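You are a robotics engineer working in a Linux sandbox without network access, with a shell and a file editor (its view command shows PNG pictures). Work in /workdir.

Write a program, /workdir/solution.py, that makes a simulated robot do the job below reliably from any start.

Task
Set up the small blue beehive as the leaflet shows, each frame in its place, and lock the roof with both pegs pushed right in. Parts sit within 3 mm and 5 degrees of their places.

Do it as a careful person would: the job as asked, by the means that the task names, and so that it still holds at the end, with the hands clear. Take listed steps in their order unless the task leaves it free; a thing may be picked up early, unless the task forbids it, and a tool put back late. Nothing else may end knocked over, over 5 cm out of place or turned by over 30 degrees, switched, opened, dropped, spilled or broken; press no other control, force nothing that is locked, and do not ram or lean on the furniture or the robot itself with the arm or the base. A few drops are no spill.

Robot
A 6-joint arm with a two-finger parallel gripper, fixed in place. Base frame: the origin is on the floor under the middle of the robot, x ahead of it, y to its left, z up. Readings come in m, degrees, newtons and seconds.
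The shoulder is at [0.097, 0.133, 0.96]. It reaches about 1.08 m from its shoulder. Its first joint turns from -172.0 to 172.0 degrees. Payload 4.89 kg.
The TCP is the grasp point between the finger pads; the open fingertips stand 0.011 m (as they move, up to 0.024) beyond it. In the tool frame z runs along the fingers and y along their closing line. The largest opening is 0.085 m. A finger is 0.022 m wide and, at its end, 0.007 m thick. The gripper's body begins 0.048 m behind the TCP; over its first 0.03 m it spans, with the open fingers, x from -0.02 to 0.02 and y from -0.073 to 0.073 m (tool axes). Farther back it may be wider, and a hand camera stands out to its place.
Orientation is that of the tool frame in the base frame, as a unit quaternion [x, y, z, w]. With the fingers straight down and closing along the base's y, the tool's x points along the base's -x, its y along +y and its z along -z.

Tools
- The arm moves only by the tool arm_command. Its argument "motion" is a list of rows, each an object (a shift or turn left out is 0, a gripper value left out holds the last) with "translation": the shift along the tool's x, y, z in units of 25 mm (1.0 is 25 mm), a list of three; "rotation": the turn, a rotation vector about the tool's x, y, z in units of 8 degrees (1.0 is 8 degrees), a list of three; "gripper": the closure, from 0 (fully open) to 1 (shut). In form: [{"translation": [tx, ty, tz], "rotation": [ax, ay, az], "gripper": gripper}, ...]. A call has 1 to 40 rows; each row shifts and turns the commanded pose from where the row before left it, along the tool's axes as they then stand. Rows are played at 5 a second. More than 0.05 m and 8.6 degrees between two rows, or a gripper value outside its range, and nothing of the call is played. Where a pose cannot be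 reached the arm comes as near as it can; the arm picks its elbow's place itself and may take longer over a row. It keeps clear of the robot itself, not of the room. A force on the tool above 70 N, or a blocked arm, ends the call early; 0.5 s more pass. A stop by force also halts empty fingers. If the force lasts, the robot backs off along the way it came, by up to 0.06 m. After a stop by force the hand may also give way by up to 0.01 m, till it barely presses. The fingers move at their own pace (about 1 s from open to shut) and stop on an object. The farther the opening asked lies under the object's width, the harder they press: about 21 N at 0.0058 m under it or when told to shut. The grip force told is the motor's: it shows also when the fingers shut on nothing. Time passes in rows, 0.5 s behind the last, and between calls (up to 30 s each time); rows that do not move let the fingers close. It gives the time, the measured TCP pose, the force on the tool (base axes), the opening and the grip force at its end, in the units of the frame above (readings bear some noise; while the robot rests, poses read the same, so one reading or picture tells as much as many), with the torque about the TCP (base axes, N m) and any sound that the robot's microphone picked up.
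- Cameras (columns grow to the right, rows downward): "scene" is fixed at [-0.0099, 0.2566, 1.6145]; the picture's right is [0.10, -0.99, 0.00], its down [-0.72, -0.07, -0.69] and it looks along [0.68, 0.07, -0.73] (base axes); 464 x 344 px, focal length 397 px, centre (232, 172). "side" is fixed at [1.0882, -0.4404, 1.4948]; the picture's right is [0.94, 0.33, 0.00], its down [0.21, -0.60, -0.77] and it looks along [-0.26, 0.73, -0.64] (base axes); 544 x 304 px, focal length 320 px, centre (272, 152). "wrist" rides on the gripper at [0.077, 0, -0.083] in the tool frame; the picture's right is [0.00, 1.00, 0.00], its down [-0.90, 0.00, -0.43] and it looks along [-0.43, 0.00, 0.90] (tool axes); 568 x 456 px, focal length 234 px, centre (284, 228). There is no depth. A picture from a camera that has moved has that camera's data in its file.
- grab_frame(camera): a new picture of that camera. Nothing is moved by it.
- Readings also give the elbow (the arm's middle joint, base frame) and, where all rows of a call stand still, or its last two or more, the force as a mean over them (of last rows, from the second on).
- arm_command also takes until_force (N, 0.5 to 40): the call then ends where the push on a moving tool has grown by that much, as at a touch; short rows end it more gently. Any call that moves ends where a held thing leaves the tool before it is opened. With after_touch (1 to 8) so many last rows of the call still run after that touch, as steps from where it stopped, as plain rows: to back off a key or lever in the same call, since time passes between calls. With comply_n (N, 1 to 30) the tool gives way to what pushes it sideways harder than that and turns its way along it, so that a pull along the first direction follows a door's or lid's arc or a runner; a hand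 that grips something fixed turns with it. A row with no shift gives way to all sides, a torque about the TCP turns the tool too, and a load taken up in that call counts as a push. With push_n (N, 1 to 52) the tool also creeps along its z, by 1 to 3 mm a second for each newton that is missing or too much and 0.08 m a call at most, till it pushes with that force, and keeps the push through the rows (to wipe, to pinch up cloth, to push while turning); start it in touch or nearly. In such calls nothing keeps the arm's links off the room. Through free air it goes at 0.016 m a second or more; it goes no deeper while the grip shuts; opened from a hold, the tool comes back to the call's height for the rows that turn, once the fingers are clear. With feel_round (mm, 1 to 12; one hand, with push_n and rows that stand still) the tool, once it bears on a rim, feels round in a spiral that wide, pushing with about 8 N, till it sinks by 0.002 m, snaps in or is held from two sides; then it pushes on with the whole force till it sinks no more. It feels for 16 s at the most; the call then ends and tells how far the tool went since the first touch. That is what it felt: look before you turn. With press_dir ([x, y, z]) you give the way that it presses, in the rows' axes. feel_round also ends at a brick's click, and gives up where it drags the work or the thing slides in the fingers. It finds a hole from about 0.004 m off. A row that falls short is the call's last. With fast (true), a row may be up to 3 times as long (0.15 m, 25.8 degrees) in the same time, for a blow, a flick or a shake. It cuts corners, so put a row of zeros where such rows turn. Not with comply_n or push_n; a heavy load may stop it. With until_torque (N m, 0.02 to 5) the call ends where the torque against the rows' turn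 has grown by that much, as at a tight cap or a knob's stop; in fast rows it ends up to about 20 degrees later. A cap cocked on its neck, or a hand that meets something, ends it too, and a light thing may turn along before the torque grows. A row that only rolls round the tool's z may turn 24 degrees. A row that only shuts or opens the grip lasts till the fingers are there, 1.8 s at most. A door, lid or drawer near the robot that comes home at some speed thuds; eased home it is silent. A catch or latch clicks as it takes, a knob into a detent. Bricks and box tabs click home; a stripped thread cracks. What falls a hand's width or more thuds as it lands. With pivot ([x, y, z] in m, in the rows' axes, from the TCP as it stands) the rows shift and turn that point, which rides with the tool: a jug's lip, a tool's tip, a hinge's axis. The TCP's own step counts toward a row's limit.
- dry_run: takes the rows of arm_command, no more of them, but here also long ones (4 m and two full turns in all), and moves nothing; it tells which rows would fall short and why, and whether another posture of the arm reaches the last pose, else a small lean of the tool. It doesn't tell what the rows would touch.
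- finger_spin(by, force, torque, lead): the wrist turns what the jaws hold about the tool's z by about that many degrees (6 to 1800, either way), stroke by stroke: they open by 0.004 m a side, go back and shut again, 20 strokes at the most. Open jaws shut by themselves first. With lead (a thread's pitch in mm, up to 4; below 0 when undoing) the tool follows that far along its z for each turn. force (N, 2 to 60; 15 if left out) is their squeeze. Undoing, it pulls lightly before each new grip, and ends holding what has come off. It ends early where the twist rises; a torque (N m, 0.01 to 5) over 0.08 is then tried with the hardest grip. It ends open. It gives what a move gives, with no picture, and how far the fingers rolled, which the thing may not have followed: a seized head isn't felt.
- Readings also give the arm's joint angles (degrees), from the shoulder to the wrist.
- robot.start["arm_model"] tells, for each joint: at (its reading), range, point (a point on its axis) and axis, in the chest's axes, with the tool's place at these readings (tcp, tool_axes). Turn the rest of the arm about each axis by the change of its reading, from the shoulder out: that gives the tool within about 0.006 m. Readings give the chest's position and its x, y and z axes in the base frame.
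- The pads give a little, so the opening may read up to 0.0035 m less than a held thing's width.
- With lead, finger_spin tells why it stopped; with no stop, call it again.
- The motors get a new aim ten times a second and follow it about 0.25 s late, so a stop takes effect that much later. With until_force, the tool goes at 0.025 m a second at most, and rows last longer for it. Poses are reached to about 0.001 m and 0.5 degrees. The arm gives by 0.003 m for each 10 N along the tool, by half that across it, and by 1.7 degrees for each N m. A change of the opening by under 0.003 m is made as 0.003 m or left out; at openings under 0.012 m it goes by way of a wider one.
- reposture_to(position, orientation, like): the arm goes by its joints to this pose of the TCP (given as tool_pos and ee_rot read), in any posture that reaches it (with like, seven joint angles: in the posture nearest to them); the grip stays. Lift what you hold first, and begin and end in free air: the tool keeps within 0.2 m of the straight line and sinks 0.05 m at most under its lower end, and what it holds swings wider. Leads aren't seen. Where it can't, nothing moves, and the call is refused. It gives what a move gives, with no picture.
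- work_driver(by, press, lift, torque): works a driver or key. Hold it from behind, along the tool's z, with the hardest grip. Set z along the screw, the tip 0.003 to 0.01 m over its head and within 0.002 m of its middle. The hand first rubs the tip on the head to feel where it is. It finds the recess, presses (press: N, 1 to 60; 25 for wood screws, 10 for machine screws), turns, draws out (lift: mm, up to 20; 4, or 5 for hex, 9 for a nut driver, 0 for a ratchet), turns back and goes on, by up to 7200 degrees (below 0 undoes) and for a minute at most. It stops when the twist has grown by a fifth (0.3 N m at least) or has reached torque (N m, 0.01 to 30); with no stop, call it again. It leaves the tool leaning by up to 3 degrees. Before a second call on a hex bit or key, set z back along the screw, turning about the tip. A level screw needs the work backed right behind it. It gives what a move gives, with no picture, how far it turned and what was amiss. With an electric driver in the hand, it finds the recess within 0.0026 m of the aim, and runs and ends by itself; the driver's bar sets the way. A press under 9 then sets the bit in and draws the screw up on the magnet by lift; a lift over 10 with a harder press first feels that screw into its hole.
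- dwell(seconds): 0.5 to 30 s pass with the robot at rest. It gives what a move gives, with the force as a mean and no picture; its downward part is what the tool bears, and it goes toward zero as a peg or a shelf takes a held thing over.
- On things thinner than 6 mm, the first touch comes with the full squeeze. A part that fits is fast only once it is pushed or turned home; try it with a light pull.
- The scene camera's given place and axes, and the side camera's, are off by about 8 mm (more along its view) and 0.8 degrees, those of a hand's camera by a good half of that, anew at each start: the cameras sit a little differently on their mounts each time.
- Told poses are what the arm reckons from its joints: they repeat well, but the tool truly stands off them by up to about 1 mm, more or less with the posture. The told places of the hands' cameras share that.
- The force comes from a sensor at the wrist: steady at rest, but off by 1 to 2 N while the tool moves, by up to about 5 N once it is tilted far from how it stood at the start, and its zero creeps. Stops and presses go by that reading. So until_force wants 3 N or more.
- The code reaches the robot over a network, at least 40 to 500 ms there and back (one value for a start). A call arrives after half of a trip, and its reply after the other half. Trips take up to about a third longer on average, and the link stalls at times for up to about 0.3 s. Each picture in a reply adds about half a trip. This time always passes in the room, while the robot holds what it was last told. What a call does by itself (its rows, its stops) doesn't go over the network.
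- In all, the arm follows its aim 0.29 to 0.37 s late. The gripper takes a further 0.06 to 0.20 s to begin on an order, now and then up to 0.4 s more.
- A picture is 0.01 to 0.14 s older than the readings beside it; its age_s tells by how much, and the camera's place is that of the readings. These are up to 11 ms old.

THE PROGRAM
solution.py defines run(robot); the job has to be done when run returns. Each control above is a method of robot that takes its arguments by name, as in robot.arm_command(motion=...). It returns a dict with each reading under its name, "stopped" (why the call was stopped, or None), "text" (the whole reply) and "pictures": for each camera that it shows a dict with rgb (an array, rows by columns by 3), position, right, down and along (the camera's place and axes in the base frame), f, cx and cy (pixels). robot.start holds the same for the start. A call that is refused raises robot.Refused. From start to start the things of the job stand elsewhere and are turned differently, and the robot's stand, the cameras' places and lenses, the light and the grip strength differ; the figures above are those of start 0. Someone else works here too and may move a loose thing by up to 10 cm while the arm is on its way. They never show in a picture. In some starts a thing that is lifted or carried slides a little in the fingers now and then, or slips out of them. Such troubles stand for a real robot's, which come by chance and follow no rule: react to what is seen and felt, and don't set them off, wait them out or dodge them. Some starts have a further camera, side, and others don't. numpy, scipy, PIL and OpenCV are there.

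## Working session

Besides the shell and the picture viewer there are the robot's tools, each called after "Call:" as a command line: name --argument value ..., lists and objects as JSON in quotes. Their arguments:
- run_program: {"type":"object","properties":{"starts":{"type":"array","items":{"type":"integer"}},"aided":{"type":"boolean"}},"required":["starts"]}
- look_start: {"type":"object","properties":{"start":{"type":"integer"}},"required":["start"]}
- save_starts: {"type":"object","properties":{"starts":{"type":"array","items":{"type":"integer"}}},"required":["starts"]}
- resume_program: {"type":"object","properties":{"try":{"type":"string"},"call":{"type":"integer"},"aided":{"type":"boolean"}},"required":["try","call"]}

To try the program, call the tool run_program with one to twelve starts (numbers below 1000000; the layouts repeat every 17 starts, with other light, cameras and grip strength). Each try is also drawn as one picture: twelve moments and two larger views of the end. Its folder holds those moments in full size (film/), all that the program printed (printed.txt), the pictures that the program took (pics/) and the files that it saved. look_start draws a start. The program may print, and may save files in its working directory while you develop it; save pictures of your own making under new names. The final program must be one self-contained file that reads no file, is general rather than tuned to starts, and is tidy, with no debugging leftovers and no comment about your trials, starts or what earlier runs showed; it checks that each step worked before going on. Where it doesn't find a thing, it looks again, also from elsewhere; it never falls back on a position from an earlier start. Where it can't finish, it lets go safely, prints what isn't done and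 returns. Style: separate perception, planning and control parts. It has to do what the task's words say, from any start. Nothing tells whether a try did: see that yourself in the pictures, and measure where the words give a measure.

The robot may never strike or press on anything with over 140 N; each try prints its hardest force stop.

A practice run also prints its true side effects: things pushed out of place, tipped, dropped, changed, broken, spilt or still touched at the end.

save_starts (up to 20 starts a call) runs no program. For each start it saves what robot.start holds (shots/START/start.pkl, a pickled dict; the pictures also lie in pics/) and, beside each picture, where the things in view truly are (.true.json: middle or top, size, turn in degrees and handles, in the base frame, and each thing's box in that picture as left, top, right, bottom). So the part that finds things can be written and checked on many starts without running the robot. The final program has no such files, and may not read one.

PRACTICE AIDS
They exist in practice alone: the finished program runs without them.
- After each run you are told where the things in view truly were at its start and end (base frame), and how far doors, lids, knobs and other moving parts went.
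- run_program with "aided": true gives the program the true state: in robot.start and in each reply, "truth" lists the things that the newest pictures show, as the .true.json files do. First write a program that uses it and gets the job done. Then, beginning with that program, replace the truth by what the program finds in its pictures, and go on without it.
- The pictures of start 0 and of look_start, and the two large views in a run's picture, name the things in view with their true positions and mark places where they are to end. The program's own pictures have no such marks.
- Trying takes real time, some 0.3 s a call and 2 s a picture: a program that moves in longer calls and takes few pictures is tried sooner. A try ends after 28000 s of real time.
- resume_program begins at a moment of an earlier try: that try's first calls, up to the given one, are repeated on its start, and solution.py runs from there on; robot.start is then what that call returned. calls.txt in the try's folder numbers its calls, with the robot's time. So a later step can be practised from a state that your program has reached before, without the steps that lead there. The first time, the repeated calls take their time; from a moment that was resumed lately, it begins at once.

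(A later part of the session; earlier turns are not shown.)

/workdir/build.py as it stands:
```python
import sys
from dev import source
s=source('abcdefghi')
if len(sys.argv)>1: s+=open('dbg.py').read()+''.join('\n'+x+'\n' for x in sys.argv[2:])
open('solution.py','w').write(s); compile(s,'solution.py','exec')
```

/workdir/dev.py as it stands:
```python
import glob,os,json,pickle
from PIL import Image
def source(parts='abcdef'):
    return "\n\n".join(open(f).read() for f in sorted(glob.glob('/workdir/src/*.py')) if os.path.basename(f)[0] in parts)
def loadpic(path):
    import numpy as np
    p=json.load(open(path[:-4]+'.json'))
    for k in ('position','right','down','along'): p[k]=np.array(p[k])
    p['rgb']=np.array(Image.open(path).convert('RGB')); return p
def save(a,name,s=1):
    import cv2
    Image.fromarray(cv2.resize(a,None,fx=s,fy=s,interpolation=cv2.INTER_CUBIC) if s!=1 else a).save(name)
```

Call:
resume_program --try "031_start11" --call 212

```text
start 11: the program ran to its end; ended at 1028 s after 165 calls; force stops 0; side effects: none; picture: runs/033_start11/film.png
truly, at the start (base frame, m): red-marked honey frame middle [0.431, 0.764, 0.806], turned -45.0 degrees; pale wax frame middle [0.528, 0.667, 0.806], turned -45.0 degrees; pale wax frame middle [0.398, 0.797, 0.806], turned -45.0 degrees; red-marked honey frame middle [0.496, 0.699, 0.806], turned -45.0 degrees; frame feeder middle [0.463, 0.732, 0.806], turned -45.0 degrees; entrance gate middle [0.748, 0.206, 0.778], turned -45.0 degrees; crown board middle [0.351, 0.634, 0.766], turned 138.0 degrees; queen cage middle [0.843, 0.059, 0.747], turned 129.0 degrees; cork bung middle [0.718, 0.141, 0.763], turned -148.0 degrees; hive roof middle [0.894, 0.361, 0.811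], turned 137.0 degrees; roof peg middle [0.565, 0.332, 0.76], turned 10.0 degrees; roof peg middle [0.722, 0.362, 0.76], turned -14.0 degrees
truly, at the end (base frame, m): red-marked honey frame middle [0.686, 0.468, 0.819], turned -45.0 degrees; pale wax frame middle [0.635, 0.518, 0.819], turned -45.0 degrees; pale wax frame middle [0.661, 0.492, 0.819], turned -45.0 degrees; red-marked honey frame middle [0.609, 0.544, 0.819], turned -45.0 degrees; frame feeder middle [0.712, 0.442, 0.819], turned -45.0 degrees; entrance gate middle [0.748, 0.206, 0.778], turned -45.0 degrees; crown board middle [0.351, 0.634, 0.766], turned 138.0 degrees; queen cage middle [0.843, 0.059, 0.747], turned 129.0 degrees; cork bung middle [0.718, 0.141, 0.763], turned -148.0 degrees; hive roof middle [0.895, 0.361, 0.811], turned 137.0 degrees; roof peg middle [0.565, 0.332, 0.76], turned 10.0 degrees; roof peg middle [0.722, 0.362, 0.76], turned -14.0 degrees; hive body middle [0.649, 0.481, 0.81], turned -45.0 degrees; hive board middle [0.598, 0.477, 0.791], turned -45.0 degrees
wax frame in slot 3: the hand cannot get at the wax frame
wax frame in slot 3: the wax frame slipped out
the hive is set up and locked
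```

Call:
resume_program --try "031_start9" --call 60

```text
start 9: the program ran to its end; ended at 546 s after 141 calls; force stops 0; side effects: none; picture: runs/034_start9/film.png
truly, at the start (base frame, m): red-marked honey frame middle [0.501, 0.694, 0.806], turned -45.0 degrees; pale wax frame middle [0.599, 0.596, 0.806], turned -45.0 degrees; pale wax frame middle [0.469, 0.726, 0.806], turned -45.0 degrees; red-marked honey frame middle [0.566, 0.629, 0.806], turned -45.0 degrees; frame feeder middle [0.534, 0.661, 0.806], turned -45.0 degrees; entrance gate middle [0.819, 0.136, 0.778], turned -45.0 degrees; crown board middle [0.414, 0.534, 0.766], turned -45.0 degrees; queen cage middle [0.867, 0.026, 0.779], turned -17.0 degrees; cork bung middle [0.748, 0.132, 0.763], turned -1.0 degrees; hive roof middle [0.991, 0.277, 0.811], turned 8.0 degrees; roof peg middle [0.663, 0.256, 0.76], turned 83.0 degrees; roof peg middle [0.757, 0.259, 0.76], turned 138.0 degrees; hive body middle [0.695, 0.434, 0.81], turned -45.0 degrees
truly, at the end (base frame, m): red-marked honey frame middle [0.733, 0.42, 0.819], turned -45.0 degrees; pale wax frame middle [0.682, 0.471, 0.819], turned -45.0 degrees; pale wax frame middle [0.707, 0.446, 0.819], turned -45.0 degrees; red-marked honey frame middle [0.656, 0.497, 0.819], turned -45.0 degrees; frame feeder middle [0.758, 0.395, 0.819], turned -45.0 degrees; entrance gate middle [0.819, 0.136, 0.778], turned -45.0 degrees; crown board middle [0.414, 0.534, 0.766], turned -45.0 degrees; queen cage middle [0.867, 0.026, 0.779], turned -17.0 degrees; cork bung middle [0.748, 0.132, 0.763], turned -1.0 degrees; hive roof middle [0.991, 0.277, 0.811], turned 8.0 degrees; roof peg middle [0.663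, 0.256, 0.76], turned 83.0 degrees; roof peg middle [0.757, 0.259, 0.76], turned 138.0 degrees; hive body middle [0.695, 0.434, 0.81], turned -45.0 degrees; hive board middle [0.668, 0.407, 0.791], turned -45.0 degrees
honey frame in slot 1: the hand cannot get at the honey frame
honey frame in slot 1: the hand cannot get at the honey frame
the hive is set up and locked
```

Call:
resume_program --try "031_start3" --call 205

```text
start 3: the program ran to its end; ended at 929 s after 121 calls; force stops 0; side effects: none; picture: runs/035_start3/film.png
truly, at the start (base frame, m): red-marked honey frame middle [0.36, 0.552, 0.806], turned -45.0 degrees; pale wax frame middle [0.457, 0.455, 0.806], turned -45.0 degrees; pale wax frame middle [0.327, 0.585, 0.806], turned -45.0 degrees; red-marked honey frame middle [0.425, 0.487, 0.806], turned -45.0 degrees; frame feeder middle [0.392, 0.52, 0.806], turned -45.0 degrees; entrance gate middle [0.677, -0.006, 0.778], turned -45.0 degrees; crown board middle [0.272, 0.392, 0.766], turned -45.0 degrees; queen cage middle [0.692, -0.125, 0.779], turned -104.0 degrees; cork bung middle [0.584, 0.01, 0.763], turned 77.0 degrees; hive roof middle [0.842, 0.156, 0.811], turned 88.0 degrees; roof peg middle [0.535, 0.142, 0.76], turned 29.0 degrees; roof peg middle [0.579, 0.063, 0.76], turned -45.0 degrees; hive body middle [0.554, 0.292, 0.81], turned -45.0 degrees; hive board middle [0.527, 0.265, 0.791], turned -45.0 degrees
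truly, at the end (base frame, m): red-marked honey frame middle [0.591, 0.278, 0.819], turned -45.0 degrees; pale wax frame middle [0.541, 0.329, 0.819], turned -45.0 degrees; pale wax frame middle [0.566, 0.304, 0.819], turned -45.0 degrees; red-marked honey frame middle [0.515, 0.355, 0.819], turned -45.0 degrees; frame feeder middle [0.617, 0.252, 0.819], turned -45.0 degrees; entrance gate middle [0.677, -0.006, 0.778], turned -45.0 degrees; crown board middle [0.272, 0.392, 0.766], turned -45.0 degrees; queen cage middle [0.692, -0.125, 0.779], turned -104.0 degrees; cork bung middle [0.584, 0.01, 0.763], turned 77.0 degrees; hive roof middle [0.842, 0.156, 0.811], turned 88.0 degrees; roof peg middle [0.535, 0.142, 0.76], turned 29.0 degrees; roof peg middle [0.579, 0.063, 0.76], turned -45.0 degrees; hive body middle [0.554, 0.292, 0.81], turned -45.0 degrees; hive board middle [0.527, 0.265, 0.791], turned -45.0 degrees
feeder in slot 5: the feeder is not quite where it was
the hive is set up and locked
```

```bash
cd /workdir && for r in 033_start11 034_start9 035_start3; do echo "## $r"; grep -v -E "trim|track (honey|wax|feeder)|track_" runs/$r/log.txt | cut -c1-170 | head -48; done
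```

```text
## 033_start11
== wax frame in slot 3 #0 t=0
   plan None
   plan aside None
   plan_nudge None
   plan_shove [41.  0. -0.]
   plan_drag None
   #1 shut 0.0
   #3 feel True left=[-1.4 0.0 0.9 -0.1 -0.1 -0.1] F=[-5.4  5.7  2. ] M=[-0.14 -0.03 -0.03]
   track hive v[0, 1, 2] True d=[0.5 0.9 -0.0 0.0 -0.0 -0.1] 0.89/1940
   refit wax frame v[3, 4, 5] True d=[1.0 0.3 -0.1 -0.1 -0.1 -2.0] 0.78/570 0.87/612 0.62/465 0.62/465 0.87/612 0.87/612 0.90/514
!! wax frame in slot 3: the hand cannot get at the wax frame
== wax frame in slot 3 #16 t=625
   plan wax frame on the board z-0.2 cost 3.7 w12 open26 at [-120.6 26.4 11.0 125.6 -0.9 128.5]
   #21 feel True left=[0.1 0.5 -1.6 0.1 -0.2 -0.0] F=[-0.4  0.1 -1.4] M=[ 0.11 -0.13 -0.04]
   #23 feel True left=[-0.3 -0.2 -1.1 -0.1 -0.2 -0.2] F=[-0.6  0.  -1.5] M=[ 0.12 -0.17 -0.05]
   #25 shut 12.0
   #26 feel True left=[-0.2 0.1 -0.1 0.1 -0.1 0.1] F=[ 0.   0.3 -2.2] M=[ 0.07 -0.13 -0.03]
   #32 stopped=stopped in row 22: the force on the tool changed by as much as was asked; the commanded pose now lies on the row's line, as far along as the tool got F=[-0
   #32 feel False left=[-2.4 -1.4 3.8 0.0 0.0 -0.1] F=[-0.6 -0.9  1.7] M=[ 0.06 -0.1  -0.16]
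   refit wax frame v[11, 12, 13] False d=[0.0 0.0 0.0 0.0 0.0 0.0] 0.23/603 0.28/602 0.28/561 0.28/561 0.27/593 0.26/593
   stray wax frame v[14, 15, 16, 17, 18] near [ 180. -165.] [ 179. -153.   55.] tilt 81
   refit wax frame v[14, 15, 16, 17, 18, 19, 20, 21] True d=[-0.3 -0.3 0.0 0.0 -0.2 -0.0] 0.83/1544 0.83/1546 0.51/1596 0.51/1596 0.83/1546 0.83/1546 0.81/1516
   let_go False off=[0.0 0.0 0.0 0.0 0.0 0.0]
== wax frame in slot 3 #57 t=760
   plan wax frame on the board z1.0 cost 1.6 w22 open36 at [179.3 -195.5 61.2 81.5 0.9 1.1]
   #62 feel True left=[-1.7 0.3 0.3 -0.0 -0.1 0.1] F=[-0.1  0.7 -0.3] M=[-0.07 -0.02 -0.04]
   #64 feel True left=[-0.9 0.8 0.0 -0.2 -0.1 -0.3] F=[-0.1  0.3 -0.5] M=[-0.03 -0.04 -0.02]
   #66 shut 22.1
   #67 feel True left=[-0.2 0.8 0.7 -0.1 -0.2 -0.1] F=[-0.1  0.2 -1.5] M=[ 0.03 -0.03 -0.03]
   #72 stopped=stopped in row 21: the force on the tool changed by as much as was asked; the commanded pose now lies on the row's line, as far along as the tool got F=[-0
   #72 feel False left=[-5.6 -0.4 4.6 0.2 0.2 -0.1] F=[-0.6  1.6 -1.1] M=[-0.09 -0.24 -0.17]
   let_go False off=[-1.7 0.5 0.0 0.0 -0.0 -0.4]
== wax frame in slot 3 #75 t=817
   plan wax frame in slot 3 z1.0 cost 0.6 w22 open36 at [0.9 -166.8 84.2 -0.1 -0.0 134.6]
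   #81 feel True left=[-1.2 0.8 0.7 -0.2 0.1 0.1] F=[ 0.1 -0.1  0.5] M=[-0.02  0.01 -0.03]
   #83 feel True left=[-0.9 1.2 0.6 -0.2 0.1 0.1] F=[ 0.2 -0.2  1. ] M=[-0.01  0.03 -0.02]
   #85 shut 22.1
   #86 stopped=stopped in row 7: the held thing left the tool; the commanded pose is now the measured one F=[-0.4  0.3 -0.1] M=[-0.06 -0.04 -0.04] w=0.0 {}
   #86 feel False left=[-0.2 0.0 0.1 0.0 0.0 0.0] F=[-0.4  0.3 -0.1] M=[-0.06 -0.04 -0.04]
!! wax frame in slot 3: the wax frame slipped out
   recover held=wax frame holds=False part [   2. -168.   54.]
   stray wax frame v[30, 31, 32, 33, 34] near [   2. -168.] [   0. -171.   43.] tilt 0
   refit wax frame v[30, 31, 32, 33, 34, 35, 36, 37] True d=[0.2 0.2 0.2 0.0 -0.0 -0.0] 0.82/1422 0.84/1422 0.37/1621 0.37/1621 0.84/1422 0.84/1422 0.84/1215
== wax frame in slot 3 #104 t=902
   track hive v[38, 39, 40] True d=[0.1 -0.1 0.1 0.0 0.0 -0.0] 0.88/1899
   plan wax frame in slot 3 z1.0 cost 0.6 w22 open36 at [-0.1 -171.4 85.4 -0.0 -0.0 134.2]
   #115 feel True left=[-1.0 0.9 0.2 -0.0 0.1 -0.2] F=[0.1 0.  1.2] M=[-0.02  0.03 -0.02]
   #117 feel True left=[-0.4 0.7 0.7 -0.0 0.1 -0.0] F=[ 0.1 -0.1  1. ] M=[-0.02  0.02 -0.01]
## 034_start9
== honey frame in slot 1 #0 t=0
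   plan None
   plan aside None
   plan_nudge [ 4.5 -0.4 -0. ]
   plan_shove None
   #1 shut 0.0
   #4 stopped=stopped in row 10: the force on the tool changed by as much as was asked; the commanded pose now lies on the row's line, as far along as the tool got F=[-0.
   #4 feel False left=[-0.5 -0.0 5.1 0.2 -0.1 0.1] F=[-0.5 -0.2  0.8] M=[ 0.02 -0.05  0.  ]
   #5 feel True left=[-0.5 -0.0 2.4 0.2 -0.1 0.1] F=[-0.9 -0.7  4.1] M=[ 0.03 -0.03  0.01]
   refit honey frame v[1, 2, 3] True d=[3.0 -1.3 -4.0 -0.7 -6.2 178.5] 0.37/590 0.54/592 0.55/363 0.55/363 0.89/594 0.89/594 0.90/537
!! honey frame in slot 1: the hand cannot get at the honey frame
== honey frame in slot 1 #13 t=232
   plan None
   plan aside None
   plan_nudge [-5.  -1.3  0. ]
   plan_shove None
   #14 shut 0.0
   #17 stopped=stopped in row 9: the force on the tool changed by as much as was asked; the commanded pose now lies on the row's line, as far along as the tool got F=[-0.
   #17 feel False left=[-0.3 -0.3 6.0 0.0 0.0 0.0] F=[-0.3  0.   0.7] M=[-0.01 -0.04  0.01]
   #18 feel True left=[-0.2 -0.2 2.6 0.1 -0.0 0.0] F=[-0.7 -0.5  3.9] M=[-0.03 -0.02  0.  ]
   refit honey frame v[5, 6, 7] False d=[0.0 0.0 0.0 0.0 0.0 0.0] 0.44/526 0.50/526 0.75/340 0.75/340 0.49/530 0.49/530
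   stray honey frame v[8, 9, 10, 11, 12] near [-76.  -4.] [-72.   0.  68.] tilt 1
   refit honey frame v[8, 9, 10, 11, 12, 13, 14, 15] True d=[0.1 0.4 -0.2 0.0 -0.0 0.0] 0.90/1374 0.91/1376 0.56/1087 0.56/1087 0.91/1376 0.91/1376 0.91/1227
!! honey frame in slot 1: the hand cannot get at the honey frame
== honey frame in slot 1 #42 t=344
   track hive v[16, 17, 18] True d=[-0.0 0.2 -0.1 0.0 -0.0 0.0] 0.89/2039
== honey frame in slot 4 #48 t=361
   plan honey frame in slot 4 z1.0 cost 0.0 w22 open36 at [-321.1 30.6 97.3 0.0 0.0 -0.1]
   #53 feel True left=[1.6 0.8 0.6 0.0 0.3 -0.2] F=[-0.1 -0.2 -0.4] M=[0.04 0.   0.01]
   #55 feel True left=[0.9 1.0 0.5 0.0 0.3 -0.2] F=[-0.9 -0.2 -0.3] M=[ 0.03 -0.11  0.01]
   #57 shut 22.0
   #58 feel True left=[0.2 1.1 0.6 -0.0 0.1 0.0] F=[-0.3 -0.9 -1.6] M=[ 0.11 -0.02  0.  ]
   track hive v[22] True d=[0.0 -0.1 -0.1 -0.1 0.0 -0.0] 0.97/588
   track hive v[23] True d=[-0.2 -0.6 -0.1 0.0 -0.0 -0.0] 0.93/516
   #67 stopped=stopped in row 8: the force on the tool changed by as much as was asked; the commanded pose now lies on the row's line, as far along as the tool got F=[-0.
   #67 feel False left=[1.1 -0.0 24.1 0.2 0.5 -0.0] F=[-0.8 -0.2  1. ] M=[ 0.02 -0.12 -0.01]
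   slide_in honey frame (0, 0, 0) FAILED
   track hive v[24] True d=[0.2 -0.1 0.1 -0.0 0.0 -0.0] 0.87/512
   #71 stopped=stopped in row 20: the force on the tool changed by as much as was asked; the commanded pose now lies on the row's line, as far along as the tool got F=[-0
   #71 feel False left=[0.4 0.0 6.4 0.1 -0.2 0.0] F=[-0.4 -0.6 -0.7] M=[ 0.14 -0.11 -0.01]
   track hive v[25] True d=[0.0 0.2 -0.2 -0.0 -0.0 -0.0] 0.97/555
   let_go True off=[0.2 -0.3 0.5 0.1 0.1 -0.0]
== wax frame in slot 2 #74 t=410
   plan wax frame in slot 2 z1.0 cost 0.6 w22 open36 at [-183.1 30.1 96.9 0.0 -0.0 -0.2]
   #79 feel True left=[0.7 -0.4 0.1 0.1 0.1 -0.3] F=[-0.4 -0.4  0.4] M=[ 0.06 -0.04  0.02]
   #81 shut 22.0
   #82 feel True left=[0.1 -0.1 -0.7 0.0 0.0 0.0] F=[-0.4 -0.1 -1. ] M=[ 0.01 -0.03 -0.02]
   track hive v[28] True d=[-0.3 0.5 0.1 0.0 0.0 0.1] 0.94/531
## 035_start3
== feeder in slot 5 #0 t=0
   plan None
   plan aside z0.0 cost 7.0 w13 open27
   #5 stopped=stopped in row 20: the force on the tool changed by as much as was asked; the commanded pose now lies on the row's line, as far along as the tool got F=[-0.
   #5 feel False left=[0.8 -0.7 -0.7 -0.2 -0.0 0.2] F=[-0.3  0.9 -0.4] M=[-0.1  -0.12 -0.06]
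   #7 shut 12.4
   #8 feel True left=[-0.0 -1.0 -0.9 0.0 -0.1 -0.0] F=[-2.2 -1.  -2.1] M=[-0.09 -0.08 -0.08]
   #17 stopped=stopped in row 23: the force on the tool changed by as much as was asked; the commanded pose now lies on the row's line, as far along as the tool got F=[-0
   #17 feel False left=[-1.0 0.6 2.6 -0.1 -0.0 -0.1] F=[-0.5  0.6  0.7] M=[-0.06 -0.11  0.01]
   let_go False off=[0.2 -1.8 0.3 -0.2 -0.0 0.0]
== feeder in slot 5 #20 t=585
   plan feeder on the board z-0.2 cost 3.7 w12 open26 at [1.9 -208.3 10.6 69.1 -69.4 69.0]
   #26 feel True left=[0.6 0.0 -1.0 -0.3 -0.1 -0.2] F=[-0.1  1.2  0. ] M=[-0.13  0.   -0.06]
   #28 feel True left=[0.6 0.1 -0.1 -0.4 -0.1 -0.3] F=[-0.6  0.9  0.2] M=[-0.09 -0.05 -0.01]
   #30 shut 12.0
   #31 feel True left=[0.7 -0.4 -0.2 0.1 -0.0 0.1] F=[ 0.1  0.6 -0.7] M=[-0.05  0.05 -0.04]
   #36 stopped=stopped in row 19: the force on the tool changed by as much as was asked; the commanded pose now lies on the row's line, as far along as the tool got F=[-3
   #36 feel False left=[-5.5 -0.7 4.3 0.2 0.1 0.0] F=[-3.2  0.7 -0.4] M=[-0.04 -0.13  0.07]
   let_go False off=[4.2 1.9 17.8 -10.6 -1.1 0.8]
== feeder in slot 5 #39 t=649
   plan feeder on the board z1.0 cost 1.7 w22 open36 at [105.4 -204.9 57.6 84.0 33.3 35.1]
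   plan feeder on the board z1.0 cost 1.7 w22 open36 at [105.4 -204.9 57.6 84.0 33.3 35.1]
   plan feeder on the board z1.0 cost 1.7 w22 open36 at [106.1 -201.4 52.8 83.3 34.6 37.6]
   #47 feel True left=[0.4 -1.1 -0.4 0.1 -0.1 -0.3] F=[-1.5  0.1 -0.4] M=[ 0.   -0.23 -0.09]
   refit feeder v[13, 14, 15] False d=[0.0 0.0 0.0 0.0 0.0 0.0] 0.30/536 0.34/540 0.49/534 0.50/534 0.50/548 0.50/548
   stray feeder v[16, 17, 18, 19, 20] near [  72. -170.] [  77. -176.   54.] tilt 81
   refit feeder v[16, 17, 18, 19, 20, 21, 22, 23] True d=[-0.3 -0.5 -0.2 -0.0 -0.0 0.0] 0.85/1241 0.86/1238 0.73/1167 0.73/1167 0.86/1239 0.86/1239 0.86/1187
!! feeder in slot 5: the feeder is not quite where it was
== feeder in slot 5 #73 t=792
   plan feeder on the board z1.0 cost 1.6 w22 open36 at [107.7 -204.9 61.0 -38.7 90.8 -106.7]
   plan feeder on the board z1.0 cost 1.6 w22 open36 at [107.7 -204.9 61.0 -38.7 90.8 -106.7]
   #78 feel True left=[0.8 -1.6 -0.2 -0.0 -0.1 -0.2] F=[-1.2  0.2  0.4] M=[-0.07 -0.19 -0.02]
   #80 feel True left=[0.8 -0.5 -0.2 0.0 -0.1 -0.2] F=[-1.4  0.5 -0.2] M=[-0.07 -0.21 -0.04]
   #82 shut 22.1
   #83 feel True left=[1.4 -0.5 -0.4 0.0 0.2 -0.1] F=[-1.2 -0.2 -1.6] M=[ 0.05 -0.17 -0.04]
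   #88 stopped=stopped in row 19: the force on the tool changed by as much as was asked; the commanded pose now lies on the row's line, as far along as the tool got F=[-2
   #88 feel False left=[5.3 0.7 4.4 -0.2 0.1 0.2] F=[-2.   0.  -0.6] M=[ 0.05 -0.1  -0.1 ]
   let_go False off=[0.7 -0.8 0.2 0.0 0.0 -0.0]
== feeder in slot 5 #91 t=862
   plan feeder in slot 5 z1.0 cost 3.0 w22 open36 at [1.0 -164.8 84.6 0.1 0.0 89.9]
   #97 feel True left=[-0.7 0.5 0.6 0.1 0.3 0.0] F=[-1.1 -0.4 -0.2] M=[ 0.05 -0.15  0.04]
   #99 feel True left=[-0.7 0.1 0.2 -0.0 0.3 -0.1] F=[-1.1  0.1  0.1] M=[-0.02 -0.15  0.03]
   #101 shut 22.1
   #102 feel True left=[-0.3 0.4 1.4 -0.1 0.0 0.0] F=[-0.5  0.1 -1. ] M=[-0.02 -0.08  0.03]
   track hive v[32] True d=[0.3 0.1 0.6 -0.0 0.0 -0.0] 0.89/528
   track hive v[33] True d=[-0.2 -0.1 -0.3 -0.0 -0.0 0.0] 0.84/414
   #110 feel True left=[-0.6 -0.2 0.9 -0.1 -0.2 -0.3] F=[-0.2  0.7 -0.4] M=[-0.11 -0.03  0.06]
   track hive v[34] True d=[0.0 0.0 0.2 0.0 0.0 0.0] 0.91/577
```

Call:
resume_program --try "019_start48" --call 318

```text
start 48: the program ran to its end; ended at 1365 s after 180 calls; force stops 0; side effects: none; picture: runs/036_start48/film.png
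truly, at the start (base frame, m): red-marked honey frame middle [0.466, 0.729, 0.806], turned -45.0 degrees; pale wax frame middle [0.564, 0.631, 0.806], turned -45.0 degrees; pale wax frame middle [0.433, 0.762, 0.806], turned -45.0 degrees; red-marked honey frame middle [0.531, 0.664, 0.806], turned -45.0 degrees; frame feeder middle [0.499, 0.697, 0.806], turned -45.0 degrees; entrance gate middle [0.783, 0.171, 0.778], turned -45.0 degrees; crown board middle [0.323, 0.596, 0.766], turned -50.0 degrees; queen cage middle [0.776, 0.103, 0.779], turned 174.0 degrees; cork bung middle [0.726, 0.145, 0.763], turned 168.0 degrees; hive roof middle [0.901, 0.32, 0.811], turned -133.0 degrees; roof peg middle [0.594, 0.349, 0.76], turned -7.0 degrees; roof peg middle [0.699, 0.216, 0.76], turned -140.0 degrees
truly, at the end (base frame, m): red-marked honey frame middle [0.646, 0.51, 0.819], turned -46.0 degrees; pale wax frame middle [0.67, 0.484, 0.819], turned -45.0 degrees; pale wax frame middle [0.696, 0.459, 0.819], turned 135.0 degrees; red-marked honey frame middle [0.72, 0.434, 0.819], turned -46.0 degrees; frame feeder middle [0.747, 0.408, 0.819], turned -46.0 degrees; entrance gate middle [0.644, 0.408, 0.79], turned -45.0 degrees; crown board middle [0.323, 0.596, 0.766], turned -50.0 degrees; queen cage middle [0.776, 0.103, 0.779], turned 174.0 degrees; cork bung middle [0.726, 0.145, 0.763], turned 168.0 degrees; hive roof middle [0.901, 0.32, 0.811], turned -133.0 degrees; roof peg middle [0.595, 0.349, 0.76], turned -7.0 degrees; roof peg middle [0.699, 0.216, 0.76], turned -140.0 degrees; hive body middle [0.684, 0.447, 0.81], turned -46.0 degrees; hive board middle [0.633, 0.442, 0.791], turned -45.0 degrees
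wax frame in slot 3: the hand cannot get at the wax frame
wax frame in slot 3: the hand cannot get at the wax frame
wax frame in slot 3: the fingers met something at the wax frame
the hive is set up and locked
```

Call:
resume_program --try "021_start58" --call 265

```text
start 58: the program ran to its end; ended at 890 s after 96 calls; force stops 0; side effects: none; picture: runs/037_start58/film.png
truly, at the start (base frame, m): red-marked honey frame middle [0.36, 0.694, 0.806], turned -45.0 degrees; pale wax frame middle [0.457, 0.596, 0.806], turned -45.0 degrees; pale wax frame middle [0.327, 0.726, 0.806], turned -45.0 degrees; red-marked honey frame middle [0.425, 0.629, 0.806], turned -45.0 degrees; frame feeder middle [0.392, 0.661, 0.806], turned -45.0 degrees; entrance gate middle [0.677, 0.136, 0.778], turned -45.0 degrees; crown board middle [0.189, 0.609, 0.766], turned -40.0 degrees; queen cage middle [0.655, 0.052, 0.779], turned 104.0 degrees; cork bung middle [0.622, 0.12, 0.763], turned 146.0 degrees; hive roof middle [0.852, 0.302, 0.811], turned 148.0 degrees; roof peg middle [0.547, 0.236, 0.76], turned -45.0 degrees; roof peg middle [0.595, 0.225, 0.76], turned -87.0 degrees; hive body middle [0.554, 0.434, 0.81], turned -45.0 degrees; hive board middle [0.527, 0.407, 0.791], turned -45.0 degrees
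truly, at the end (base frame, m): red-marked honey frame middle [0.613, 0.398, 0.819], turned -45.0 degrees; pale wax frame middle [0.562, 0.448, 0.819], turned -45.0 degrees; pale wax frame middle [0.588, 0.424, 0.819], turned -45.0 degrees; red-marked honey frame middle [0.537, 0.474, 0.819], turned -45.0 degrees; frame feeder middle [0.639, 0.372, 0.819], turned 135.0 degrees; entrance gate middle [0.538, 0.372, 0.79], turned -45.0 degrees; crown board middle [0.189, 0.609, 0.766], turned -40.0 degrees; queen cage middle [0.655, 0.052, 0.779], turned 104.0 degrees; cork bung middle [0.622, 0.12, 0.763], turned 146.0 degrees; hive roof middle [0.852, 0.302, 0.811], turned 148.0 degrees; roof peg middle [0.547, 0.236, 0.76], turned -45.0 degrees; roof peg middle [0.595, 0.225, 0.76], turned -87.0 degrees; hive body middle [0.577, 0.411, 0.81], turned -45.0 degrees; hive board middle [0.527, 0.407, 0.791], turned -45.0 degrees
feeder in slot 5: the hand cannot get at the feeder
the hive is set up and locked
```

Call:
resume_program --try "019_start47" --call 157

```text
start 47: the program ran to its end; ended at 860 s after 145 calls; force stops 0; side effects: none; picture: runs/038_start47/film.png
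truly, at the start (base frame, m): red-marked honey frame middle [0.395, 0.658, 0.806], turned -45.0 degrees; pale wax frame middle [0.493, 0.561, 0.806], turned -45.0 degrees; pale wax frame middle [0.363, 0.691, 0.806], turned -45.0 degrees; red-marked honey frame middle [0.46, 0.593, 0.806], turned -45.0 degrees; frame feeder middle [0.428, 0.626, 0.806], turned -45.0 degrees; entrance gate middle [0.713, 0.101, 0.778], turned -45.0 degrees; crown board middle [0.247, 0.55, 0.766], turned 109.0 degrees; queen cage middle [0.559, 0.148, 0.779], turned 85.0 degrees; cork bung middle [0.689, 0.068, 0.763], turned -121.0 degrees; hive roof middle [0.85, 0.26, 0.811], turned -93.0 degrees; roof peg middle [0.52, 0.191, 0.76], turned -98.0 degrees; roof peg middle [0.627, 0.175, 0.76], turned -60.0 degrees; hive body middle [0.589, 0.399, 0.81], turned -45.0 degrees; hive board middle [0.562, 0.371, 0.791], turned -45.0 degrees
truly, at the end (base frame, m): red-marked honey frame middle [0.627, 0.384, 0.819], turned -45.0 degrees; pale wax frame middle [0.576, 0.435, 0.819], turned -45.0 degrees; pale wax frame middle [0.601, 0.409, 0.819], turned -45.0 degrees; red-marked honey frame middle [0.55, 0.461, 0.819], turned -45.0 degrees; frame feeder middle [0.652, 0.359, 0.819], turned 135.0 degrees; entrance gate middle [0.55, 0.359, 0.79], turned -45.0 degrees; crown board middle [0.247, 0.55, 0.766], turned 109.0 degrees; queen cage middle [0.559, 0.148, 0.779], turned 85.0 degrees; cork bung middle [0.689, 0.068, 0.763], turned -121.0 degrees; hive roof middle [0.85, 0.26, 0.811], turned -93.0 degrees; roof peg middle [0.521, 0.19, 0.76], turned -99.0 degrees; roof peg middle [0.627, 0.175, 0.76], turned -60.0 degrees; hive body middle [0.589, 0.399, 0.81], turned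 -45.0 degrees; hive board middle [0.562, 0.371, 0.791], turned -45.0 degrees
feeder in slot 5: the hand cannot get at the feeder
feeder in slot 5: the feeder is not quite where it was
the hive is set up and locked
```

```bash
cd /workdir && cp -r src src_038 && python build.py d "DROPSTEPS=[0,1,2,3,4,5,6,7,8,9,10,11];NDROPS=4;MAXROW=40" "$(cat drop0.py)" && awk 'length>120' src/*.py
```

```text
(no output)
```

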